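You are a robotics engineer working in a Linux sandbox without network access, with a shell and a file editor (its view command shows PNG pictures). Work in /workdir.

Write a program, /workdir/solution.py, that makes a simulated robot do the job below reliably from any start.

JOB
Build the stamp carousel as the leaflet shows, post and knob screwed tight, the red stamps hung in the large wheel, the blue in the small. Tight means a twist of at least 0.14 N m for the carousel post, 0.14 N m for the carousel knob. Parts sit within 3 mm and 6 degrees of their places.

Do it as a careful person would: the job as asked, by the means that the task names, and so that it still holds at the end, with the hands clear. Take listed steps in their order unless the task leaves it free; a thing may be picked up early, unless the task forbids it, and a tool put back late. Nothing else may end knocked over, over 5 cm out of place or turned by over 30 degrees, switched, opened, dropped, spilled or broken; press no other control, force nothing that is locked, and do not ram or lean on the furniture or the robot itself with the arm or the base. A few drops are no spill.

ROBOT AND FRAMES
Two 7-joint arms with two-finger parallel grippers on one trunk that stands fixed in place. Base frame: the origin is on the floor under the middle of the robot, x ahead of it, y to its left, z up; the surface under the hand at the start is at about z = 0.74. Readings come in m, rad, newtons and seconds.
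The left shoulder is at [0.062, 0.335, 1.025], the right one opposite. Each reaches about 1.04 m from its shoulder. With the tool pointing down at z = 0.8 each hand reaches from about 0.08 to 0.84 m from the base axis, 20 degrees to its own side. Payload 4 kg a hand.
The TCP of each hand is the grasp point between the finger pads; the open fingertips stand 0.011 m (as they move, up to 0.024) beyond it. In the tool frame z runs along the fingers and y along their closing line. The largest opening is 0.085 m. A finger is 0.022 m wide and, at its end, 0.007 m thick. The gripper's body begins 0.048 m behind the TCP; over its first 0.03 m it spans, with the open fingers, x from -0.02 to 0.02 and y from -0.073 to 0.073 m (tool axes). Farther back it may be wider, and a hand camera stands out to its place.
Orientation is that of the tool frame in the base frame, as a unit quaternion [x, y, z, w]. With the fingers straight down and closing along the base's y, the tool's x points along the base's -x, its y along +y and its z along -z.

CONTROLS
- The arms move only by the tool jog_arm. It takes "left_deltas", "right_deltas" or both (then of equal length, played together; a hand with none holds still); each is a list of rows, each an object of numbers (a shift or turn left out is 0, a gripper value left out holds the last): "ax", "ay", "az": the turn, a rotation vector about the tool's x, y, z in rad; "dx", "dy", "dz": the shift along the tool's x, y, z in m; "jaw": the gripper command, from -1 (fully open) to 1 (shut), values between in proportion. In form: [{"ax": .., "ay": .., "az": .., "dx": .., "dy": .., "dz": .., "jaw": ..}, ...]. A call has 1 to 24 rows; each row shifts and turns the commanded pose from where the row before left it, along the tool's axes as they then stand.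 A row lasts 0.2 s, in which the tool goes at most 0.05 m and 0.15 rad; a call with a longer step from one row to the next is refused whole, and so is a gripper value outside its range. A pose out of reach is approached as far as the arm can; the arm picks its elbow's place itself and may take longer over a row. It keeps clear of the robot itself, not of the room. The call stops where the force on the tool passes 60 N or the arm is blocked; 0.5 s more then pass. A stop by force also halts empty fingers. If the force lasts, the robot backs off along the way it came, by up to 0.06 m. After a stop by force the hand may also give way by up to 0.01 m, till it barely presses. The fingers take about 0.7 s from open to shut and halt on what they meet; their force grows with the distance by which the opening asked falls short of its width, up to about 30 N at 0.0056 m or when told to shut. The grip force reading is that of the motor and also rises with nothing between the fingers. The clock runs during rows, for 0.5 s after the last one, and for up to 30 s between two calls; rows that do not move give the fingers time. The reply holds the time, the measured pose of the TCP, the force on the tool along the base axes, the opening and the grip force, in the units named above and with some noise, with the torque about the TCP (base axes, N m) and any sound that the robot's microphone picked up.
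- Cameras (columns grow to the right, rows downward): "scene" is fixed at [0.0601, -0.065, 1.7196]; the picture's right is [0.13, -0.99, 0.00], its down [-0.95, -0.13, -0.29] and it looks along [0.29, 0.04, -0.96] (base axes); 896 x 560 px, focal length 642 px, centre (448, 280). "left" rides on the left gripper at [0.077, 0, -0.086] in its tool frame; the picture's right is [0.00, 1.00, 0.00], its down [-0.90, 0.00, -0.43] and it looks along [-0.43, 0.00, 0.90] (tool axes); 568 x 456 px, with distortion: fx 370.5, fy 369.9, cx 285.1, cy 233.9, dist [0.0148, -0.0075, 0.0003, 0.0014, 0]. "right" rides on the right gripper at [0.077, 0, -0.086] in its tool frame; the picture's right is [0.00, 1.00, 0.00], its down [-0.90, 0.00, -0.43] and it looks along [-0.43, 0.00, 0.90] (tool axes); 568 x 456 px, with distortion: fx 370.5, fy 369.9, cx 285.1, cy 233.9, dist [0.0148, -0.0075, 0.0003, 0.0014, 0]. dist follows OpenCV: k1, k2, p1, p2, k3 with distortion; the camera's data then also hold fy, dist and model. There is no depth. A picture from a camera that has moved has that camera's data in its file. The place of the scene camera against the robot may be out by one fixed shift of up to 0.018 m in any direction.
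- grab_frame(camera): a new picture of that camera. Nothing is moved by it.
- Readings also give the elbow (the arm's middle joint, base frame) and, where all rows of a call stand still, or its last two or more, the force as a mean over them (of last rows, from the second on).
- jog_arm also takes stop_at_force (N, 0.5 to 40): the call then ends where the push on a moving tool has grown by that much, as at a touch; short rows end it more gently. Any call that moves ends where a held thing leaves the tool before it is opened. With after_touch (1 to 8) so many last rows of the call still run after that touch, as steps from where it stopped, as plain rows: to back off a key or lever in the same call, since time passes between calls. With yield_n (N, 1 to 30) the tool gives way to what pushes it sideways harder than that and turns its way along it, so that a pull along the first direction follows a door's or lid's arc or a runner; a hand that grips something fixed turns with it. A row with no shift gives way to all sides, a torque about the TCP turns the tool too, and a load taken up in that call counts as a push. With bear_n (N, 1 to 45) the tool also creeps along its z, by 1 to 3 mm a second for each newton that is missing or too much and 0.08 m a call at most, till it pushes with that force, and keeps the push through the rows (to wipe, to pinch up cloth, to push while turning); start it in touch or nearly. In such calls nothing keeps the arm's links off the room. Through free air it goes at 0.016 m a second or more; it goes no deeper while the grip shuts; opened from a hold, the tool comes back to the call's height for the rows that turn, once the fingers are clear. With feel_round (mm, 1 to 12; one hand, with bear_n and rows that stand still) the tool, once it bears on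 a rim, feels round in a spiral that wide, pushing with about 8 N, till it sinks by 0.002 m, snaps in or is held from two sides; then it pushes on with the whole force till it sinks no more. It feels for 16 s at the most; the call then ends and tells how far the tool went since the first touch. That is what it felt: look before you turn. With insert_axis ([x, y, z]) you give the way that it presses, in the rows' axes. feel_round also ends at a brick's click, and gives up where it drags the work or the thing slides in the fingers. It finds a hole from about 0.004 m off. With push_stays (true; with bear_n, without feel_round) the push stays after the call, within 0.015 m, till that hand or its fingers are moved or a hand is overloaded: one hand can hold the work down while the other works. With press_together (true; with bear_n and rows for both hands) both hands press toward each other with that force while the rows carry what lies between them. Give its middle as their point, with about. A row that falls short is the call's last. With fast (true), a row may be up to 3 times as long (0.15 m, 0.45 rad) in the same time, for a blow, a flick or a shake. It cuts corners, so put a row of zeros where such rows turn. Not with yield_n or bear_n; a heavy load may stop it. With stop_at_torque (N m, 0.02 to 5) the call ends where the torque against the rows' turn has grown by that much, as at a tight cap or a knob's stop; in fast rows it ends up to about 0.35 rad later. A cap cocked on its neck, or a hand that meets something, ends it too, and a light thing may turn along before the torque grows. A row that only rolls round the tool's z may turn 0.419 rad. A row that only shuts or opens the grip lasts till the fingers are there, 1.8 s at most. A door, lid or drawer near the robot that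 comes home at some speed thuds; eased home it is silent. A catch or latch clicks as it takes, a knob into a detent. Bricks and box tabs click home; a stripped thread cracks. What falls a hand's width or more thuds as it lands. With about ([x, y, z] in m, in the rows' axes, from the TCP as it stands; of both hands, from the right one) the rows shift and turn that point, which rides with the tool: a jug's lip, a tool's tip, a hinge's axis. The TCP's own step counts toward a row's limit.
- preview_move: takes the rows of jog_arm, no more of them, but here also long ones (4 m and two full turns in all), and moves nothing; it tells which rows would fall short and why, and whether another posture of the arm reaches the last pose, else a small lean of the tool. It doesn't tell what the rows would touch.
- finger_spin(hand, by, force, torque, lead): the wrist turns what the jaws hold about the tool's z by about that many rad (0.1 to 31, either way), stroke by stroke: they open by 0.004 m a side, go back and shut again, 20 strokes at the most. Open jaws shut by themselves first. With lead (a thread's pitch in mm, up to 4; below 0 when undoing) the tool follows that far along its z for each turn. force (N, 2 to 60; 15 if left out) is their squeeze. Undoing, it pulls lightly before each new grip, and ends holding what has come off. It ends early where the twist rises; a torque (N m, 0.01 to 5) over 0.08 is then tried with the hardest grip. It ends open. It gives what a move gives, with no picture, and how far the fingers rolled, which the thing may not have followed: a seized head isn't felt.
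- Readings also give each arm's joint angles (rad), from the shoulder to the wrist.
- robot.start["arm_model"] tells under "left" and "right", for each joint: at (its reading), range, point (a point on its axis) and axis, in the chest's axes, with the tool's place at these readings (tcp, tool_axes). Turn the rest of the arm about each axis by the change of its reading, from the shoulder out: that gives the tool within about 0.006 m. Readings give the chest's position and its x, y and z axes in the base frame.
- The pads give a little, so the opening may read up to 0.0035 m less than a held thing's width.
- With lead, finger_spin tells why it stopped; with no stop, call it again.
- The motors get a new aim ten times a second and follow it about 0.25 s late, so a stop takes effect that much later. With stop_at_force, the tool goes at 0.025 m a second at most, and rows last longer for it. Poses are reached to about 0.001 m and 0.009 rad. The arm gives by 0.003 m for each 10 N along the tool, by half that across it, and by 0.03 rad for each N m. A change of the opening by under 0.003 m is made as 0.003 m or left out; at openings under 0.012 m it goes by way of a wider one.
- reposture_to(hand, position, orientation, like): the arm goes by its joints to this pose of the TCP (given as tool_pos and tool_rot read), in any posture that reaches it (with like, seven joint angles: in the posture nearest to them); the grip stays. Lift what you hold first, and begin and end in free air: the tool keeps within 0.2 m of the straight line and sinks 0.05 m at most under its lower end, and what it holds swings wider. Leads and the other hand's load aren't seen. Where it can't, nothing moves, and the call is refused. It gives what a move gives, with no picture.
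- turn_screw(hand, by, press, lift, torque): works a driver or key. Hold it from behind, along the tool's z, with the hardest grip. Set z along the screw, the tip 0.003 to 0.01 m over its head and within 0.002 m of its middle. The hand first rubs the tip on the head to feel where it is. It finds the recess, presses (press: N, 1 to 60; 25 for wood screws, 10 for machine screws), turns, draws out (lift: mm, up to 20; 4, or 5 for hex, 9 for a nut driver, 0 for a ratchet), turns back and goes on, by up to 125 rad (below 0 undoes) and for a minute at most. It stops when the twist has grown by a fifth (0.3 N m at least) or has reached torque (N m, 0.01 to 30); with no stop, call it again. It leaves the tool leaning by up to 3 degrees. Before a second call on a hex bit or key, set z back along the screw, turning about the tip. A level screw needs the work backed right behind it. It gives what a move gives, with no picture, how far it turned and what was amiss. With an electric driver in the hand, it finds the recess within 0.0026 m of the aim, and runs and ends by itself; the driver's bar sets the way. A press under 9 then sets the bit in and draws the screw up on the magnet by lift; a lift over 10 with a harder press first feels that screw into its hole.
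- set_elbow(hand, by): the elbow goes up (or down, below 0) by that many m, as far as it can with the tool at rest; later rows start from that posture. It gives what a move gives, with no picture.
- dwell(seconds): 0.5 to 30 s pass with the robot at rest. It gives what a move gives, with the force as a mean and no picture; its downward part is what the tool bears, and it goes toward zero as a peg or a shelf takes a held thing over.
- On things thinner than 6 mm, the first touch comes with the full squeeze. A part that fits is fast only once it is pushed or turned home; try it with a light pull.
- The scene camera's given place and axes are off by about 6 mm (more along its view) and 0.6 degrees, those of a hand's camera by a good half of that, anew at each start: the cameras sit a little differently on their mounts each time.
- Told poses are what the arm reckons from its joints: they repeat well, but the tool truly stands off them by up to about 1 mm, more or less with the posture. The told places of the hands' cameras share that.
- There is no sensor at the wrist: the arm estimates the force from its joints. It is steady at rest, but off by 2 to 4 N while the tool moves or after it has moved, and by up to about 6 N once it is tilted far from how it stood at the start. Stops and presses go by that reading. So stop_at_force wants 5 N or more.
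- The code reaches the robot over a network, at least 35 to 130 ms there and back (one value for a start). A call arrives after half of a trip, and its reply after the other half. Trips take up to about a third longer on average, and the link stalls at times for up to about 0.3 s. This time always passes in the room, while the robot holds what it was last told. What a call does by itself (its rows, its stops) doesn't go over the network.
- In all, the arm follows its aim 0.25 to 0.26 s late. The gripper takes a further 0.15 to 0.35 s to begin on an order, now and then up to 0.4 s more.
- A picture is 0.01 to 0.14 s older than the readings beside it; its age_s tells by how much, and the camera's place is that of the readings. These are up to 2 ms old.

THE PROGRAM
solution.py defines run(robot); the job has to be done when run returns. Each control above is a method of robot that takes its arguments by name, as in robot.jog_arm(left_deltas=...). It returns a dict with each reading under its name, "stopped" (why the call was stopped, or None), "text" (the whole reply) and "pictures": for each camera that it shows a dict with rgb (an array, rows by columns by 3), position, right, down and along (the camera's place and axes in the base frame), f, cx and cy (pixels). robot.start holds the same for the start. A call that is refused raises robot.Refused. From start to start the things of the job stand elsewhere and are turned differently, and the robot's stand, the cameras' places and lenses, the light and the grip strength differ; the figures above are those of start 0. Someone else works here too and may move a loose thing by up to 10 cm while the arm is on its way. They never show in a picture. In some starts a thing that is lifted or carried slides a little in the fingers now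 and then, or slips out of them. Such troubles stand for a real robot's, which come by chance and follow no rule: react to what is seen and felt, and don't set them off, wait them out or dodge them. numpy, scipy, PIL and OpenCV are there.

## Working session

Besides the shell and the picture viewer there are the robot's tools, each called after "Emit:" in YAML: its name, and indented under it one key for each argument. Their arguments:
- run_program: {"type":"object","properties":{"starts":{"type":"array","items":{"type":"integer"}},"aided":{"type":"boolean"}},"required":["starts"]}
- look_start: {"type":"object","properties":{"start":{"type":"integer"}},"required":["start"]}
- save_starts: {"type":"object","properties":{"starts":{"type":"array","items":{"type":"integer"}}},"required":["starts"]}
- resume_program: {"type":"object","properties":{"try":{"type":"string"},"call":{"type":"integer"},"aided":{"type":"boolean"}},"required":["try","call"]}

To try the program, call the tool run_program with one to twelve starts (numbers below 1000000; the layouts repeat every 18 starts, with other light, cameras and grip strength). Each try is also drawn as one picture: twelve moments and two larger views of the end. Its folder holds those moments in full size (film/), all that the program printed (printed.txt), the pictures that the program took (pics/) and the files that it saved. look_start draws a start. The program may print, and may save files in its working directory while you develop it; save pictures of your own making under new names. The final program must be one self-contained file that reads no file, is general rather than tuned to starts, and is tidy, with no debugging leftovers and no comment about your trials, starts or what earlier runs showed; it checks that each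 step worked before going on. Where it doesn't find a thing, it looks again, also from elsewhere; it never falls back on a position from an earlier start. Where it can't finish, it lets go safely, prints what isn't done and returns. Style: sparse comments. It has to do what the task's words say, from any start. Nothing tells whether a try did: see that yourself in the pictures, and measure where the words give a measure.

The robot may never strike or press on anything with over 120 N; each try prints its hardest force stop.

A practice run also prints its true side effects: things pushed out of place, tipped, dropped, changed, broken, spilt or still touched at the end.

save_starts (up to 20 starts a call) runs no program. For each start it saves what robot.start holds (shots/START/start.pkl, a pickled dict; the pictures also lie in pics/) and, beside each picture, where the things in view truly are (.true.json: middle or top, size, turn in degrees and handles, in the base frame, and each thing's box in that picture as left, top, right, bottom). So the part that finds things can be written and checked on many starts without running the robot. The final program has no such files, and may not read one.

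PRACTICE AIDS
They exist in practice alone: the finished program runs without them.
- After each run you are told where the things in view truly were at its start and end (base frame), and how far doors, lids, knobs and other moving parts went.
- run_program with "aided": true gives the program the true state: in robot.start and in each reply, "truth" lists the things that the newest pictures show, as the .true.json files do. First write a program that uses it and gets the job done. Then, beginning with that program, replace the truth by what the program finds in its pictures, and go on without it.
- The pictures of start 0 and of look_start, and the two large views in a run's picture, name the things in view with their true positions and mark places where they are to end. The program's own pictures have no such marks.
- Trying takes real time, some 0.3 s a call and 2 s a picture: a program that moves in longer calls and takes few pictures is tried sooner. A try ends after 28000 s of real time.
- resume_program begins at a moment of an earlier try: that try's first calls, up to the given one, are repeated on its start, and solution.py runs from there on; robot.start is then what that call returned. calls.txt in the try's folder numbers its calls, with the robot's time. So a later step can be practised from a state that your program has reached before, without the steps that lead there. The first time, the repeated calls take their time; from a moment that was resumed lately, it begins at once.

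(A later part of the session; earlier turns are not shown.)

```bash
cd /workdir && cat src/3_arm.py src/4_scene.py
```

```text
# ---------------------------------------------------------------- arms

TIP, PLAY = 0.024, 0.012  # the gripping fingertips beyond the TCP; what the fingers open by


class Mishap(Exception):
    """A step went wrong and may be tried again."""


def frame(pose):
    """Tool axes. At yaw 0 the camera is on the robot's side; a positive tilt lifts it."""
    return spin(pose[3]) @ turn([0, np.pi + pose[4], 0])


def pose_at(point, in_tool, yaw, tilt):
    """The pose that brings a point of the tool frame to a point of the room."""
    return np.r_[point - frame([0, 0, 0, yaw, tilt]) @ in_tool, yaw, tilt]


def raised(pose, by):
    return pose + [0, 0, by, 0, 0]


def level(pose, z):
    return raised(pose, z - pose[2])


def between(start, path, stride, swing):
    for goal in path:
        gap = goal - start
        count = int(np.ceil(max(np.linalg.norm(gap[:3]) / stride, np.hypot(*gap[3:]) / swing, 1)))
        yield from np.linspace(start, goal, count + 1)[1:]
        start = goal


def yaws_like(yaw, period):
    """All yaws that a wrist might have which equal the given one but for whole periods."""
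    return yaw % period + period * np.arange(-int(7 / period) - 1, int(7 / period) + 1)


def jaw(opening):
    return float(np.clip(1 - opening / 0.0425, -1, 1))


class Arm:
    WRIST, REACH = 0.31, 0.715

    def __init__(self, robot, side):
        self.robot, self.side, self.sign = robot, side, 1 if side == 'left' else -1
        self.shoulder = np.add(robot.start['chest position'], robot.start['arm_model'][side]['point'][1])
        self.home = np.array([0.38, 0.50 * self.sign, 1.08, 1.9 * self.sign, 0.0])
        self.held = self.hold = None  # the part in the fingers and its pose in the tool frame
        self.taken_at = self.gripped = None  # the hand's pose and opening when it took the part
        self.read(robot.start, resync=True)
        camera = robot.start['pictures'][side]
        axes = Rotation.from_matrix(np.array([camera[k] for k in ('right', 'down', 'along')])).as_matrix()
        self.mount, self.eye = ((camera['position'] - self.p) @ self.R, axes @ self.R), np.zeros(6)  # as told, and its error

    def read(self, reply, resync=False):
        self.p = np.array(reply[self.side + '_tool_pos'])
        self.R = Rotation.from_quat(reply[self.side + '_tool_rot']).as_matrix()
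        self.opening = reply[self.side + '_opening']
        self.reply = reply #DEV
        if resync:
            # The last joint tells which full turn the yaw is on.
            yaw = bearing(self.p - self.WRIST * self.R[:, 2] - self.shoulder) + self.sign * (np.pi - reply[self.side + '_joint angles'][6])
            yaw += wrap(bearing(self.R[:, 1]) - np.pi / 2 - yaw)
            self.pose, self.aim = np.r_[self.p, yaw, np.arctan2(self.R[2, 0], -self.R[2, 2])], self.R
        if self.held:
            self.take(self.held, self.hold)
        return reply

    @property
    def dropped(self):
        return self.held is not None and self.opening < 0.006

    def take(self, thing, hold):
        self.held, self.hold = thing, hold
        thing.o, thing.R = self.p + self.R @ hold.o, self.R @ hold.R

    def rows(self, poses):
        p, R, rows = self.pose[:3], self.aim, []
        for pose in poses:
            step = np.r_[(pose[:3] - p) @ R, Rotation.from_matrix(R.T @ frame(pose)).as_rotvec()]
            rows.append(dict(zip(('dx', 'dy', 'dz', 'ax', 'ay', 'az'), map(float, step))))
            p, R = pose[:3], frame(pose)
        return rows

    def send(self, rows, **options):
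        return self.robot.jog_arm(**{self.side + '_deltas': rows}, **options)

    def jog(self, poses, opening=None, **options):
        """Plays the poses; tells whether the hand got to the last."""
        rows = self.rows(poses)
        if opening is not None:
            rows[0]['jaw'] = jaw(opening)
        reply = self.read(self.send(rows, **options))
        self.pose, self.aim = poses[-1], frame(poses[-1])
        miss = np.linalg.norm(self.p - self.pose[:3])
        arrived = not reply['stopped'] and miss < 0.005 and np.abs(self.R - self.aim).max() < 0.04
        if 'left the tool' in (reply['stopped'] or ''):
            reply = self.robot.dwell(seconds=2)
        if not arrived or (miss > 0.002 and not options):
            log('      short', self.side, poses[-1], (self.p - self.pose[:3]) * 1000, reply[self.side + '_force'], (reply['stopped'] or '')[:75]) #DEV
            self.read(reply, resync=True)
        self.check_grip()
        return arrived

    def check_grip(self):
        if self.dropped:
            raise Mishap('the %s slipped out of the fingers' % NAMES[self.held.kind])
        if self.held and self.opening < self.gripped - 0.0015:
            self.gripped = self.opening
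            raise Mishap('the %s slid in the fingers' % NAMES[self.held.kind])

    def move(self, *path, stride=0.045, opening=None, **options):
        poses = [pose for a, b in zip((self.pose, *path), path) for pose in (*between(a, [b], stride, 0.135), b)]
        return all(self.jog(poses[i:i + 24], opening, **options) for i in range(0, len(poses), 24))

    def creep(self, *path, stride=0.005):
        return self.move(*path, stride=stride, stop_at_force=8)

    def can(self, *path):
        rows = self.rows(between(self.pose, path, 0.5, 1.2))
        try:
            return 'every row is in reach' in self.robot.preview_move(**{self.side + '_deltas': rows})
        except self.robot.Refused:
            return False

    def wrist(self, pose):
        return pose[:3] + self.WRIST * (np.cos(pose[4]) * UP + np.sin(pose[4]) * heading(pose[3])) - self.shoulder

    def stretch(self, pose):
        return abs(np.linalg.norm(self.wrist(pose)) - 0.485) / (self.REACH - 0.485)

    def strain(self, pose):
        """A rough measure of how hard the pose is to reach; above 1 it is not worth trying."""
        return max(self.stretch(pose), abs(self.sign * (pose[3] - bearing(self.wrist(pose))) - 3.0) / 2.9)

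    def drawn_in(self, pose):
        """The pose, brought toward the shoulder as far as reaching it needs."""
        wrist = self.wrist(pose)
        excess = np.hypot(*wrist[:2]) - np.sqrt(self.REACH ** 2 - wrist[2] ** 2)
        return pose - np.r_[max(excess, 0) * unit(wrist[:2]), 0, 0, 0]

    def settle(self, pose):
        """Gets to the pose in spite of the joints' friction, by coming down on it anew."""
        self.move(pose, stride=0.01)
        for _ in range(5):
            if apart(self.p, pose) < 0.4 * MM:
                break
            aim = self.pose + 0.7 * np.r_[pose[:2] - self.p[:2], 0, 0, 0]
            self.jog([raised(aim, 0.005), raised(aim, 0.005), aim])

    def feel(self, radius):
        """Bears down and feels round for a hole, then eases off sideways."""
        self.read(self.send([{}], bear_n=8, feel_round=radius), resync=True)
        log('   felt', self.p, self.reply[self.side + '_force']) #DEV
        self.read(self.send([{}] * 5, yield_n=3), resync=True)
        log('   eased', self.p, self.reply[self.side + '_force']) #DEV

    def twist(self, angle, torque, force=15):
        """Turns what is between the fingers; gives the angle rolled and whether the torque was reached."""
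        reply = self.robot.finger_spin(hand=self.side, by=angle, force=force, torque=torque, lead=np.sign(angle) * PITCH)
        self.read(reply, resync=True)
        log('   spun', reply.get('fingers rolled'), reply.get('strokes'), self.p, self.opening, reply['stopped']) #DEV
        self.check_grip()
        return abs(reply['fingers rolled']), 'twist' in (reply['stopped'] or '')

    def grip(self, opening):
        self.read(self.send([{'jaw': jaw(opening)}]))

    def look(self):
        return View(self.robot.grab_frame(camera=self.side)['pictures'][self.side], self)


# ---------------------------------------------------------------- the scene

AROUND = [0.005 * heading(a) for a in circle(5)]


@functools.lru_cache
def hand_points(opening):
    """The gripper, camera and wrist as points in the tool frame."""
    body = MM * np.array([(-28, 28, -70, 70, -100, -70), (-60, -30, -22, 22, -122, -76), (58, 102, -19, 19, -118, -76),
                          (30, 80, -50, 50, -166, -136)])
    grids = [itertools.product(*(np.linspace(a, b, int(abs(b - a) / step) + 2) for a, b in box.reshape(3, 2)))
             for boxes, step in ((finger_boxes(opening), 0.007), (body, 0.012)) for box in boxes]
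    wrist = [arc(42 if z > -240 else 58, z, circle(24))[:, :3] for z in range(-370, -90, 12)]
    return np.vstack([list(itertools.chain(*grids))] + wrist)


class Scene:
    def __init__(self, base):
        self.base, self.mat = base, Thing('mat', base.o + MAT_FROM_BASE)
        self.things, self.leaflet, self.lost_at = [base], None, None

    def loose(self, *kinds):
        return [t for t in self.things if t.loose and t.kind in (kinds or PARTS)]

    def missing(self, kind):
        return PARTS[kind] - sum(t.kind == kind for t in self.things)

    @property
    def complete(self):
        return not any(map(self.missing, PARTS))

    def forget(self, thing):
        self.things.remove(thing)
        self.lost_at = thing.mark

    def without(self, *things):
        return [t for t in self.things if t not in things]

    def inset(self, points):
        """How far inside the mat's edge the points are."""
        return (MAT_HALF - abs((points - self.mat.o) @ self.mat.R)[..., :2]).min(-1)

    def floor(self, points):
        return self.mat.o[2] - MAT_THICKNESS * (self.inset(points) < 0)

    def leaflet_gap(self, points):
        if self.leaflet is None:
            return np.ones(np.shape(points)[:-1])
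        local = (points - self.leaflet[0]) @ self.leaflet[1]
        return np.max([local[..., 2] * np.sin(LEAFLET_LEAN) - local[..., 0] * np.cos(LEAFLET_LEAN) - 0.002,
                       abs(local[..., 1]) - LEAFLET_WIDTH / 2 - 0.03, local[..., 2] - LEAFLET_TOP], 0)

    def gap(self, points, cylinders):
        """The least distance from the points to any thing, up to 3 cm."""
        origins, axes, sizes = cylinders
        middle, reach = origins + axes * sizes[:, 1:].mean(1, keepdims=True), np.hypot(sizes[:, 0], sizes[:, 2] - sizes[:, 1])
        near = np.maximum(points.min(0) - middle, middle - points.max(0)).max(1) < reach + 0.03
        offset = points[:, None] - origins[near]
        height, (radius, bottom, top) = (offset * axes[near]).sum(2), sizes[near].T
        radial = np.sqrt(np.maximum((offset * offset).sum(2) - height ** 2, 0)) - radius
        distance = np.hypot(np.maximum(radial, 0), np.maximum(np.maximum(bottom - height, height - top), 0))
        return min(distance.min(initial=0.03), self.leaflet_gap(points).min())

    def gaps(self, poses, opening, hold=None, ignore=(), height=-0.002):
        """The clearance of a hand and what it holds, pose by pose; none if they are not that high over the floor."""
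        shape, cylinders = hand_points(round(opening, 3)), solids(self.without(*ignore))
        shape = shape if hold is None else np.vstack([shape, hold.points])
        for pose in poses:
            points = shape @ frame(pose).T + pose[:3]
            yield self.gap(points, cylinders) if (points[:, 2] - self.floor(points)).min() > height else 0.0

    def off_floor(self, pose):
        """The pose, raised as far as the fingertips need to stay off the floor."""
        tips = pose[:3] + TIP * frame(pose)[:, 2]
        return raised(pose, max(0.0, self.floor(tips) + 0.0012 + 0.011 * abs(np.sin(pose[4])) - tips[2]))

    def find_leaflet(self, views):
        """Its lower edge is the straight line behind the mat where the wood ends."""
        cell, table = 0.002, self.mat.o[2] - MAT_THICKNESS
        corner = self.mat.o[:2] + [MAT_HALF[0] + 0.008, -0.45]
        plans = [view.plan('mat', table, corner, (0.16, 0.9), cell) for view in views]
        edge = sum(seen * np.tanh(np.gradient(cv2.GaussianBlur(flat, None, 1), axis=0) / 0.05) for flat, seen in plans)
        edge = (edge / (sum(seen for _, seen in plans) + 0.5)).astype(np.float32)
        lines = []
        for slope in np.arange(-0.3, 0.3, 0.005):
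            shear = np.array([[1, 0, 0], [slope, 1, -slope * edge.shape[1] / 2]])
            line = cv2.warpAffine(edge, shear, edge.shape[::-1], flags=cv2.INTER_LINEAR | cv2.WARP_INVERSE_MAP)
            line = cv2.blur(line, (int(LEAFLET_WIDTH / cell), 1), borderType=cv2.BORDER_CONSTANT)
            i, j = np.unravel_index(line.argmax(), line.shape)
            lines.append((line[i, j], i + slope * (j - edge.shape[1] / 2), j, slope))
        score, i, j, slope = max(lines)
        if score > 0.2:
            self.leaflet = np.r_[corner + cell * np.array([i, j]), table], spin(-np.arctan(slope))

    def guesses(self, kind, view, spot, tilts):
        """The resting poses that would show the part at this spot of the view."""
        for tilt, ground in itertools.product(tilts, self.mat.o[2] - np.array([0, MAT_THICKNESS])):
            yaws = circle(8) / WHEELS[kind][2] if kind in WHEELS else circle(16 if 0 < tilt < 180 else 1)
            for yaw, rest in itertools.product(yaws, (0, PEG_HEIGHT) if kind == 'washer' else (0,)):
                thing = Thing(kind, np.zeros(3), spin(yaw) @ turn([0, np.radians(tilt), 0]))
                z = ground + rest - thing.bottom + thing.mark[2]
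                thing.o = view.C + (spot - view.C) * (z - view.C[2]) / (spot[2] - view.C[2]) - thing.mark
                if abs(self.floor(thing.o) - ground) < MM or abs(self.inset(thing.o)) < 0.006:
                    yield thing

    def identify(self, kind, view, spot, views):
        """The best pose for a part seen at this spot, upright or else tipped."""
        others, views = self.without(), nearest_views(views, spot, 5)

        def best(guesses, count, freedom):
            ranked = sorted(guesses, key=lambda t: -support(match(t, views[:3], others, 3)))
            return [fit(t, views, others, freedom, (5, 3, 1.5)) for t in ranked[:count]]
        fits = best(self.guesses(kind, view, spot, [0]), 2, standing(kind))
        if max((t.support for t in fits), default=0) < 0.6:
            tipped = best(self.guesses(kind, view, spot, LYING.get(kind, [0] * (kind in WHEELS))), 4, TIPPED)
            fits += [t for t in tipped if t.tilt > 0.04 and -0.004 < t.bottom - self.floor(t.o) < 0.011]
        return max(fits, key=lambda t: t.support - 0.08 * (t.tilt > 0.01), default=None)

    def overlaps(self, thing, others):
        size = CYLINDERS[thing.kind][0, 0]
        return any(np.linalg.norm(t.mark - thing.mark) < 0.7 * (size + CYLINDERS[t.kind][0, 0]) for t in others if t.kind != 'peg')

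    def detect(self, views, least=0.45):
        """Looks for the parts that are not accounted for."""
        for kind in filter(self.missing, PARTS):
            spots = sorted(((*spot, view) for view in views for spot in round_spots(view, kind, self.mat.o[2])), key=lambda s: -s[0])
            found, tried = [], []
            for _, spot, view in spots:
                known = solids([t for t in self.things + found if t.kind != 'peg'])
                behind = spot + (spot - view.C) * (spot[2] - TABLE) / (view.C[2] - spot[2])
                if (self.inset(spot) < -0.25 or self.leaflet_gap(spot) < 0 or any(apart(spot, s) < 0.004 for s in tried)
                        or hidden(behind[None], view.C, *known, MM).any()):
                    continue
                tried.append(spot)
                thing = self.identify(kind, view, spot, views)
                log('   try', kind, round(_, 2), spot, thing and (thing.o, round(np.degrees(thing.tilt)), round(float(thing.support), 2), round(float(thing.shown), 1))) #DEV
                if thing and thing.support > least and self.leaflet_gap(thing.mark) > 0.002 and not self.overlaps(thing, self.things):
                    rivals = [t for t in found if self.overlaps(thing, [t])]
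                    found = [t for t in found if t not in rivals] + [max(rivals + [thing], key=lambda t: t.support)]
                if len(tried) - len(found) > 6 or sum(t.support > 0.6 for t in found) >= self.missing(kind):
                    break
            self.things += sorted(found, key=lambda t: -t.support)[:self.missing(kind)]

    def refresh(self, views):
        """Follows loose parts that have shifted and forgets those that are gone; tells whether all are still there."""
        count = len(self.things)
        for thing in self.loose():
            near, others = nearest_views(views, thing.mark, 3), self.without(thing)
            matches = match(thing, near, others, 2.5)
            if sum(m.shown for m in matches) > 0.7 and support(matches) < 0.4:
                seen = refit(thing, near, others, AROUND)
                log('   refresh', thing.kind, thing.o, (seen.o - thing.o) * 1000, round(support(matches), 2), round(seen.support, 2), round(seen.shown, 2)) #DEV
                if seen.support > 0.55:
                    thing.o, thing.R = seen.o, seen.R
                elif seen.support < 0.33:
                    self.forget(thing)
        return len(self.things) == count
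```

```bash
cd /workdir && cat src/5_job.py
```

```text
# ---------------------------------------------------------------- handling

class Unfinished(Exception):
    """The job cannot be carried on."""


# Where the fingertips come on the upright part, and its width there (mm).
GRIPS = {'washer': (-3, 28), 'large': (7, 30), 'small': (7, 30), 'red': (46, 22), 'blue': (46, 22), 'post': (49, 25), 'knob': (17, 30)}
PAD = np.array([0, 0, TIP - 0.007])
KEEP_CLEAR, ORBIT = 0.102, 0.13  # radii round the spindle: where no loose part may be, and where parts are carried
# Poses of the left hand for pictures, from the base: over the table, over the spindle, and farther out.
SURVEY = np.array([(-0.05, 0.25, 1.06, 1.4, 0), (-0.17, 0.14, 1.06, 0.6, 0), (0.02, 0.08, 1.06, 0.4, 0),
                   (0, 0, 0.95, 0.4, 0), (0, 0, 0.99, 2.4, 0), (0, 0, 0.97, 4.4, 0)])
OUTSKIRTS = np.array([(-0.12, 0.42, 1.04, 1.6, 0), (0.06, 0.36, 1.04, 0.8, 0), (0.08, 0.16, 0.98, 0.6, 0),
                      (-0.04, 0.13, 0.92, 4.4, 0), (-0.15, 0.03, 0.92, 3.0, 0), (-0.2, 0.22, 0.98, 2.4, 0)])


def lean(hold):
    """The tool's tilt at which the held part is upright."""
    return np.arctan2(hold.axis[0], -hold.axis[2])


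class Hands:
    """Looks for parts, picks them up and sets them down."""

    def __init__(self, robot):
        self.robot, self.scene = robot, None
        self.arms = [Arm(robot, 'left'), Arm(robot, 'right')]
        self.arm, self.tried = self.arms[0], []

    def other(self, arm):
        return self.arms[arm is self.arms[0]]

    def orbit(self, start, goal):
        """Waypoints that carry a part low round the carousel, to be lifted beside it and away from the table's edge."""
        centre = self.scene.base.o
        begin = bearing(start[:3] - centre)
        sweep = wrap((bearing(goal[:3] - centre) if apart(goal, centre) > 0.03 else np.clip(begin, -np.pi / 2, np.pi / 2)) - begin)
        lead_in = abs(apart(start, centre) - ORBIT) + MM
        return [np.r_[(centre + ORBIT * heading(begin + share * sweep))[:2], 0,
                      start[3:] + (goal - start)[3:] * (lead_in + share * ORBIT * abs(sweep)) / (lead_in + ORBIT * abs(sweep))]
                for share in np.linspace(0, 1, int(abs(sweep) / 0.5) + 2)]

    def routes(self, arm, goal, opening=None):
        """Yields the lowest clear ways to the goal: up, across and down."""
        def gaps(poses):
            return self.scene.gaps(poses, opening or arm.opening, arm.held and arm.hold, [arm.held], height=0.01)

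        def margin(pose):
            return min(0.012, *(min(0.6 * gap, 0.005) + 0.3 * apart(pose, end) + 0.03 * abs(pose - end)[3:].sum() for end, gap in ends))
        ends = list(zip((arm.pose, goal), gaps([arm.pose, goal])))
        inbound = arm.held and apart(goal, self.scene.base.o) < ORBIT and apart(arm.pose, self.scene.base.o) > KEEP_CLEAR
        for detour in [self.orbit(arm.pose, goal), []] if inbound else [[]]:
            low = [arm.pose] + detour
            for z in np.arange(arm.pose[2] if detour else max(arm.pose[2], goal[2]), 1.16, 0.015):
                path = [arm.drawn_in(level(p, z)) for p in low] + [arm.drawn_in(level(p, max(z, goal[2]))) for p in (low[-1], goal)] + [goal]
                path = [b for a, b in zip([arm.pose] + path, path) if np.abs(a - b).max() > 1e-6] or [goal]
                poses = list(between(arm.pose, path, 0.01, 0.15))
                if ends[1][1] > MM and all(gap >= margin(pose) for pose, gap in zip(poses, gaps(poses))):
                    yield path
                    break

    def use(self, arm):
        """Gets the other hand out of the way."""
        self.arm = arm
        self.park(self.other(arm))

    def park(self, arm):
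        if np.abs(arm.pose - arm.home).max() > 0.02:
            over = [arm.drawn_in(level(arm.pose, max(1.05, arm.pose[2]))), arm.home]
            arm.move(*(next(self.routes(arm, arm.home), over) if self.scene else over))

    def travel(self, arm, goal, then=(), opening=None):
        """Goes to the goal if it can go on from there as given; tells whether it went."""
        self.use(arm)
        for path in self.routes(arm, goal, opening):
            if arm.can(*path, *then):
                if not arm.move(*path, stride=0.02 if arm.held else 0.045, opening=opening):
                    raise Mishap('the %s hand was stopped on its way' % arm.side)
                return True
            log('   cannot', arm.side, goal, len(path)) #DEV
        log('   no way', arm.side, goal) #DEV
        return False

    def views_from(self, arm, poses):
        views = []
        for pose in poses:
            while min(self.scene.gaps([arm.drawn_in(pose)], 0.085)) < 0.025 and pose[2] < 1.12:
                pose = raised(pose, 0.02)
            if self.travel(arm, arm.drawn_in(pose), opening=0.085):
                views.append(arm.look())
        return views

    def views_over(self, arm, poses):
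        poses = np.r_[self.scene.base.o[:2], 0, 0, 0] + poses * [1, arm.sign, 1, arm.sign, 1]
        lowest = max(t.top for t in self.scene.things) + 0.05
        return self.views_from(arm, [level(pose, max(pose[2], lowest)) for pose in poses])

    def views_round(self, point, height, spread):
        """Pictures of a place from three sides."""
        arm = min(self.arms, key=lambda a: np.linalg.norm(point - a.shoulder) - 0.15 * (a is self.arm))
        yaw = bearing(point - arm.shoulder) + arm.sign * 1.0
        return self.views_from(arm, [np.r_[(point + spread * heading(yaw + a))[:2], height, yaw, 0] for a in (np.pi, 1.6, -1.6)])

    def find_base(self):
        ground = TABLE + MAT_THICKNESS
        for (x, y), arm in itertools.product(((0.38, 0.05), (0.30, 0.25), (0.50, 0.20)), self.arms):
            self.use(arm)
            arm.move(np.array([x, y * arm.sign, 1.10, 0.3 * arm.sign, 0]))
            view = arm.look()
            spots = sorted(round_spots(view, 'base', ground), key=lambda s: -s[0])[:4]
            fits = [fit(Thing('base', np.r_[p[:2], ground]), [view], [], standing('base'), (8, 4, 2)) for _, p in spots]
            best = max(fits, key=lambda t: t.support, default=None)
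            log('base', [(t.o, round(float(t.support), 2)) for t in fits]) #DEV
            if best and best.support > 0.35:
                return best
        raise Unfinished('the carousel base was not found')

    def survey(self):
        scene = self.scene = Scene(self.find_base())
        views = {}
        for arm in self.arms:
            views[arm] = self.views_over(arm, SURVEY)
            calibrate(arm, views[arm], [scene.base, scene.mat], (12, 8, 5, 3, 2))
            log('first', arm.side, scene.base.o * 1000) #DEV
        every = [view for arm in self.arms for view in views[arm]]
        scene.find_leaflet(every)
        scene.detect(every)
        for arm in self.arms:
            calibrate(arm, views[arm], [scene.mat] + scene.things, (3, 2, 1.5))
            log('eye', arm.side, arm.eye * 1000, 'base', scene.base.o * 1000) #DEV
        if not scene.complete:
            self.search()
        for thing in scene.loose('washer', 'post'):
            if thing.tilt < 0.1 and (thing.kind == 'post' or thing.o[2] > scene.floor(thing.o) + PEG_HEIGHT / 2):
                scene.things.append(Thing('cup' if thing.kind == 'post' else 'peg', np.r_[thing.o[:2], scene.floor(thing.o)]))
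        for t in scene.loose(): log('  ', t.kind, t.o, round(np.degrees(t.tilt)), round(t.support, 2)) #DEV

    def examine(self, views, least):
        self.scene.refresh(views)
        self.scene.detect(views, least)

    def search(self):
        """Looks round the place where a part was lost, then farther and farther afield, till none is missing."""
        place, self.scene.lost_at, views = self.scene.lost_at, None, []
        rounds = [] if place is None else [functools.partial(self.views_round, place, 1.0, 0.07)]
        rounds += [functools.partial(self.views_over, arm, poses) for poses in (SURVEY, OUTSKIRTS) for arm in (self.arm, self.other(self.arm))]
        for k, pictures in enumerate(rounds):
            log('search', k, [k for k in PARTS if self.scene.missing(k)], place) #DEV
            views += pictures()
            self.examine(views, 0.56 if k < 2 else 0.47)
            if self.scene.complete:
                break
        self.scene.lost_at = None

    def inspect(self, thing):
        """Measures a tipped part anew, close up."""
        views = self.views_round(thing.mark, 0.88, 0.05)
        self.scene.forget(thing)
        self.scene.detect(views)
        found = min(self.scene.loose(thing.kind), key=lambda t: apart(t.mark, thing.mark), default=None)
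        if found is None or apart(found.mark, thing.mark) > 0.02:
            raise Mishap('the %s is not where it was' % NAMES[thing.kind])
        log('inspected', found.kind, found.o, found.axis, np.degrees(found.tilt), found.support) #DEV
        return found

    def grasps(self, arm, thing, tilts):
        """Yields the reachable ways to take the part: pose and width."""
        tips, width = MM * np.array(GRIPS[thing.kind])
        if thing.tilt < 0.25:
            places, yaws = [(tips + TIP - PAD[2], width)], yaws_like(0, np.pi / 12)
        else:
            places, yaws = [(MARKS[thing.kind], width)], yaws_like(bearing(thing.axis), np.pi)
            places += [(0.008, 2 * thing.radius)] * (thing.kind in ('red', 'blue'))
        for (height, width), yaw, tilt in itertools.product(places, yaws, tilts):
            point = thing.at(height + min(0.011 * abs(tilt), 0.0025) * (thing.tilt < 0.25))
            pose = self.scene.off_floor(pose_at(point, PAD - [0.006 * np.sin(tilt), 0, 0], yaw, tilt))
            if arm.strain(pose) < 1:
                yield pose, width

    def room(self, pose, opening, hold=None, ignore=(), way=UP):
        """The clearance on the last stretch to the pose."""
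        least, stretch = 1.0, (pose + np.r_[back * way, 0, 0] for back in (0, 0.015, 0.03, 0.05, 0.07, 0.1))
        for gap in self.scene.gaps(stretch, opening, hold, ignore):
            least = min(least, gap)
            if least < 0.002:
                break
        return least

    def tries(self, pose):
        """How often a hand has been there, so that what failed is not simply repeated."""
        return sum((abs(pose - old) < [0.006, 0.006, 0.006, 0.1, 0.1]).all() for old in self.tried)

    def pick(self, thing, options):
        """Grips the part by the best of the options (cost, arm, pose, width) that has room; returns the arm or None."""
        ranked = []
        for cost, arm, pose, width in options:
            room = self.room(pose, width + PLAY, ignore=[thing])
            if room > 0.002:
                ranked.append((cost - 800 * min(room, 0.008) + 5 * self.tries(pose), arm, pose, width))
        for _, arm, pose, width in sorted(ranked, key=lambda o: o[0])[:30]:
            hover = level(pose, max(thing.top + 0.015, self.scene.mat.o[2] + 0.07) + TIP)
            if self.travel(arm, hover, then=[pose], opening=width + PLAY):
                log('pick', thing.kind, arm.side, pose, 'room', round(self.room(pose, width + PLAY, ignore=[thing]), 4), len(ranked)) #DEV
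                self.tried.append(pose)
                self.close_on(arm, thing, pose + self.sight(arm, thing, 0.007), width)
                return arm
        return None

    def sight(self, arm, thing, leeway):
        """Checks in a new picture that the part and its neighbours are still there; returns how far it has shifted."""
        before, views = thing.mark, [arm.look()]
        seen = refit(thing, views, self.scene.without(thing), AROUND)
        log('   sight', (seen.mark - before) * 1000, round(seen.support, 2), round(seen.shown, 2)) #DEV
        if seen.support < 0.38:
            self.scene.forget(thing)
            raise Mishap('the %s is not where it was' % NAMES[thing.kind])
        thing.o, thing.R = seen.o, seen.R
        if not self.scene.refresh(views) or apart(seen.mark, before) > leeway:
            raise Mishap('things have moved')
        return np.r_[seen.mark - before, 0, 0]

    def close_on(self, arm, thing, pose, width):
        if not arm.creep(level(pose, arm.pose[2]), pose):
            self.scene.forget(thing)
            raise Mishap('the fingers met something on the way down')
        self.sight(arm, thing, 0.004 if thing.tilt < 0.25 else 0.007)
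        arm.grip(0)
        if abs(arm.opening - width) > 0.004:
            log('   grip', arm.opening) #DEV
            arm.grip(width + PLAY)
            self.scene.forget(thing)
            raise Mishap('the %s was not gripped' % NAMES[thing.kind])
        # The pads centre the part and square its axis.
        hold = thing.seen_from(arm.p, arm.R)
        hold.shift(np.r_[0, -hold.mark[1], 0, np.cross(hold.axis, unit(hold.axis * [1, 0, 1]))], hold.mark)
        arm.take(thing, hold)
        arm.taken_at, arm.gripped = arm.pose, arm.opening
        seen = fit(thing, [arm.look()], self.scene.without(thing), slack(xy=0.001), (3, 2, 1))
        log('   grip', arm.opening, hold.o * 1000, (seen.o - thing.o) @ arm.R * 1000, round(seen.support, 2)) #DEV
        if seen.support > 0.4:
            arm.take(thing, seen.seen_from(arm.p, arm.R))

    def measure_hold(self, arm):
        """Measures how the part sits in the fingers now: as before, slid down, or else turned. Gives the view if it was seen."""
        thing, view, (x, y, _), still, pads = arm.held, arm.look(), arm.R.T, np.zeros(3), arm.p + arm.R @ PAD

        def attempt(doubt, slid, turned, along, across, tilt):
            start = copy.copy(thing)
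            start.shift(np.r_[-slid * MM * UP, still], pads)
            start.shift(np.r_[still, turned * y], pads)
            freedom = np.array([np.r_[across * MM * x, still], np.r_[0.4 * MM * y, still], np.r_[along * MM * UP, still],
                                np.r_[still, tilt * y], np.r_[still, 0.03 * thing.axis * (thing.kind in WHEELS)]]).T
            seen = fit(start, [view], self.scene.without(thing), freedom, (4, 2, 1), pads)
            return seen.support - doubt, seen
        fits = [attempt(0, 0, 0, 0, 0.3, 0)] + [attempt(0.07, slid, 0, 3, 0.2, 0) for slid in range(0, 16, 5)]
        fits += [attempt(0.14, slid, 0, 3, 1, 0.06) for slid in (0, 5)]
        if max(f[0] for f in fits) < 0.55:
            fits += [attempt(0.07, slid, 0, 3, 0.2, 0) for slid in range(20, 46, 5)]
            fits += [attempt(0.14, slid, turned, 3, 1, 0.08) for slid in range(0, 40, 6) for turned in np.arange(-8, 9) * 0.15]
        seen = max(fits, key=lambda f: f[0])[1]
        hold = seen.seen_from(arm.p, arm.R)
        log('   hold', (hold.o - arm.hold.o) * 1000, round(lean(hold) - lean(arm.hold), 3), np.array([f[1].support for f in fits[:7]] + [seen.support]).round(2), round(seen.shown, 2)) #DEV
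        if seen.support > 0.42:
            arm.take(thing, hold)
            return view
        arm.jog([arm.pose] * 3)  # notices if it is gone
        return None

    def check_hold(self, arm, tilt):
        """Makes sure that the held part is upright within that tilt; gives the view."""
        view = self.measure_hold(arm)
        if view is None or arm.held.tilt > tilt:
            raise Mishap('the %s sits askew in the fingers' % NAMES[arm.held.kind])
        return view

    def lift(self, arm):
        thing, before = arm.held, arm.hold.mark
        upright = thing.tilt < 0.25
        if not arm.move(raised(arm.pose, 0.03), stride=0.01):
            raise Mishap('the %s could not be lifted' % NAMES[thing.kind])
        self.check_hold(arm, 0.25 if upright else np.pi)
        if upright and np.linalg.norm(arm.hold.mark - before) > 0.005:
            raise Mishap('the %s slid in the fingers' % NAMES[thing.kind])

    def release(self, arm):
        """Opens the fingers and lifts them clear of the part."""
        thing, arm.held = arm.held, None
        arm.grip(arm.opening + PLAY - 0.002)
        arm.move(level(arm.pose, max(arm.pose[2] + 0.04, thing.top + 0.02 + TIP)), stride=0.015)

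    def landings(self, arm, tilt, taker, margin):
        """Yields poses with that much room which put the held part on the mat at that tool tilt, the handiest first."""
        scene, hold, options, axes = self.scene, arm.hold, [], frame([0, 0, 0, 0, tilt])
        model = Thing(hold.kind, axes @ hold.o, axes @ hold.R)
        middle = (model.points.min(0) + model.points.max(0)) / 2
        size, height = np.hypot(*(model.points - middle)[:, :2].T).max(), middle[2] - model.bottom
        cylinders, upright = solids(scene.without(arm.held)), model.tilt < 0.25
        for cell in itertools.product(np.arange(-0.12, 0.13, 0.02), np.arange(-0.26, 0.27, 0.02), [0]):
            spot = scene.mat.place(np.array(cell))
            spare, awkward = apart(spot, scene.base.o) - KEEP_CLEAR - size, taker.stretch(np.r_[spot + 0.08 * UP, 0, 0])
            if (scene.inset(spot) < min(size, 0.04) + margin or (upright and spare < 2 * margin) or awkward > 0.9
                    or scene.gap(spot[None] + 0.005 * UP, cylinders) < min(hold.radius + margin, 0.03)):
                continue
            free = min(spare + 0.01, scene.gap(spot + arc(size / MM + 10, 10, circle(24))[:, :3], cylinders))
            cost = 2 * apart(spot, arm.pose) + awkward ** 2 - 30 * free + 8 * max(0.0, -cell[0] - 0.03)  # away from the table's edge
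            for yaw in yaws_like(0, np.pi / 6):
                pose = scene.off_floor(pose_at(spot + height * UP, middle @ axes, yaw, tilt))
                if arm.strain(pose) < 0.9:
                    options.append((cost + 0.15 * abs(yaw - arm.pose[3]) + arm.strain(pose) ** 2, pose))
        for _, pose in sorted(options, key=lambda o: o[0]):
            again = scene.off_floor(pose_at(pose[:3] + frame(pose) @ hold.mark, PAD, pose[3], 0.8 * np.sign(model.axis[0])))
            if (self.room(pose, 0.04, hold, [arm.held]) > margin
                    and (upright or (arm.strain(again) < 0.9 and self.room(again, 0.04, ignore=[arm.held]) > margin))):
                yield pose

    def tilts_to_rest(self, hold):
        """The tool tilts that stand the held part up, or else lay it on its side."""
        sides = [lean(hold) + k * np.radians(LYING[hold.kind][0]) for k in (-1, 1) if hold.kind in LYING]
        return [tilt for tilt in [lean(hold)] + sorted(wrap(np.array(sides)), key=abs) if abs(tilt) < 1.0]

    def set_down(self, arm, taker=None):
        """Puts the held part on a free spot that the taker reaches, upright if it can be, or else back where it was."""
        thing = arm.held
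        spots = [itertools.islice(self.landings(arm, tilt, taker or arm, margin), 10)
                 for tilt in self.tilts_to_rest(arm.hold) for margin in (0.01, 0.005)]
        pose = next((p for p in itertools.chain(*spots, [arm.taken_at]) if self.travel(arm, raised(p, 0.03), then=[p])), None)
        if pose is None:
            raise Mishap('there is no free spot for the %s' % NAMES[thing.kind])
        spot, upright = thing.o, thing.tilt < 0.25
        self.measure_hold(arm)
        if upright and thing.tilt > 0.02:
            arm.move(pose_at(spot, arm.hold.o, pose[3], np.clip(lean(arm.hold), pose[4] - 0.25, pose[4] + 0.25)))
        self.let_down(arm)

    def let_down(self, arm):
        """Lowers the held part onto what is under it and lets go."""
        thing, scene = arm.held, self.scene
        rest = scene.off_floor(raised(arm.pose, scene.floor(thing.o) - thing.bottom))
        if arm.creep(raised(rest, 0.004)):
            arm.creep(rest, stride=0.0015)
        log('set down', thing.kind, arm.side, arm.pose, thing.o, np.degrees(thing.tilt)) #DEV
        self.release(arm)
        thing.R = spin(thing.yaw) if thing.tilt < 0.25 else thing.R
        if thing.bottom < scene.floor(thing.o) + 0.005:
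            thing.o = thing.o + (scene.floor(thing.o) - thing.bottom) * UP
        self.sight(arm, thing, 0.015)

    def lies_free(self, thing):
        """Whether nothing of the carousel is above the part."""
        roofs = solids([t for t in self.scene.things if not t.loose and t.bottom > thing.bottom + 0.02])
        return all(self.scene.gap(thing.points + up * UP, roofs) > MM for up in np.arange(0.01, 0.1, 0.006) if thing.top + up > 0.78)

    def drag(self, thing):
        """Pinches a part from the side and draws it away from the carousel; tells whether a hand got at it."""
        scene, options = self.scene, []
        outward, middle = bearing(thing.mark - scene.base.o), thing.points.mean(0)
        for arm, swing, tilt, point in itertools.product(self.arms, np.arange(-4, 5) * 0.3, (0.5, 0.75, 1.0, 1.2), (thing.mark, middle)):
            for yaw in yaws_like(outward + swing, 2 * np.pi):
                pose = scene.off_floor(pose_at(point, PAD, yaw, tilt))
                x, y, z = thing.seen_from(pose[:3], frame(pose)).points.T
                y = y[(abs(x) < 0.013) & (z < TIP + 0.002)]
                if len(y) > 5 and 0.015 < np.ptp(y) < 0.085 - PLAY and arm.strain(pose) < 1:
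                    pose[:3] += frame(pose)[:, 1] * (y.min() + y.max()) / 2
                    room = self.room(pose, np.ptp(y) + PLAY, ignore=[thing], way=-frame(pose)[:, 2])
                    options.append((tilt + abs(swing) + arm.strain(pose) + self.tries(pose) - 200 * min(room, 0.008), room, arm, pose, np.ptp(y) + PLAY))
        for _, room, arm, pose, opening in sorted((o for o in options if o[1] > 0.002), key=lambda o: o[0])[:20]:
            away = pose + np.r_[0.06 * heading(pose[3]) + 0.003 * UP, 0, 0]
            if self.travel(arm, pose - np.r_[0.07 * frame(pose)[:, 2], 0, 0], then=[pose, away], opening=opening):
                log('drag', thing.kind, arm.side, pose, opening, room) #DEV
                start = arm.pose
                self.tried.append(pose)
                if arm.creep(pose):
                    arm.grip(0)
                    arm.creep(raised(pose, 0.003), away)
                    arm.creep(raised(arm.pose, -0.003))
                    arm.grip(opening)
                thing.o = thing.o + (arm.pose - pose)[:3] * [1, 1, 0]
                arm.creep(arm.pose + start - pose)
                scene.forget(thing)
                self.search()
                return True
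        return False

    def shift(self, thing, taker=None):
        """Moves a part to a free spot, upright or at least so that it can be stood up next; tells whether a hand got at it."""
        thing = self.inspect(thing) if thing.tilt > 0.25 else thing
        options = []
        for arm in self.arms if self.lies_free(thing) else []:
            for pose, width in self.grasps(arm, thing, np.arange(-5, 6) * 0.2 if thing.tilt > 0.25 else (0, 0.3, -0.3, 0.6, -0.6)):
                hold = thing.seen_from(pose[:3], frame(pose))
                rests = self.tilts_to_rest(hold)
                by_mark = np.linalg.norm(hold.mark - PAD) < 0.02 or thing.tilt < 0.25
                if rests and (by_mark or rests[0] != lean(hold)):
                    cost = 2 * max(abs(pose[4]), abs(rests[0])) + 3 * (rests[0] != lean(hold)) + arm.strain(pose) ** 2
                    options.append((cost + 0.1 * abs(pose[3] - arm.pose[3]) + 0.3 * (arm is not self.arm), arm, pose, width))
        arm = self.pick(thing, options)
        if arm is None:
            return apart(thing.mark, self.scene.base.o) < ORBIT and self.drag(thing)
        self.lift(arm)
        self.set_down(arm, taker)
        return True

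    def move_aside(self, thing, taker=None):
        if not self.shift(thing, taker):
            raise Mishap('no hand can get at the %s' % NAMES[thing.kind])

    def fetch(self, arm, thing, yaw, tilt=0.0):
        """Grips an upright part from above, or else makes that possible; tells whether it is held."""
        options = [(abs(pose[3] - yaw) + abs(pose[3] - arm.pose[3]) + 3 * arm.strain(pose) ** 2, arm, pose, width)
                   for pose, width in self.grasps(arm, thing, [tilt])]
        if thing.tilt < 0.25 and self.pick(thing, options):
            return True
        self.move_aside(thing, arm)
        return False

    def recover(self):
        """Brings the working hand back to a safe, empty state."""
        arm = self.arm
        if arm.dropped:
            self.scene.forget(arm.held)
            arm.held = None
        elif arm.held and self.measure_hold(arm) and arm.held.tilt < 0.05 and apart(arm.pose, arm.taken_at) < 0.003:
            self.let_down(arm)
        elif arm.pose[2] < 1.08:
            arm.creep(arm.drawn_in(raised(arm.pose, 0.06)))
        if arm.held:
            self.set_down(arm)

    def leave(self):
        for _ in range(3):
            with contextlib.suppress(Mishap, self.robot.Refused):
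                if self.arm.held:
                    self.recover()
                self.park(self.arm)
                self.park(self.other(self.arm))
                return
```

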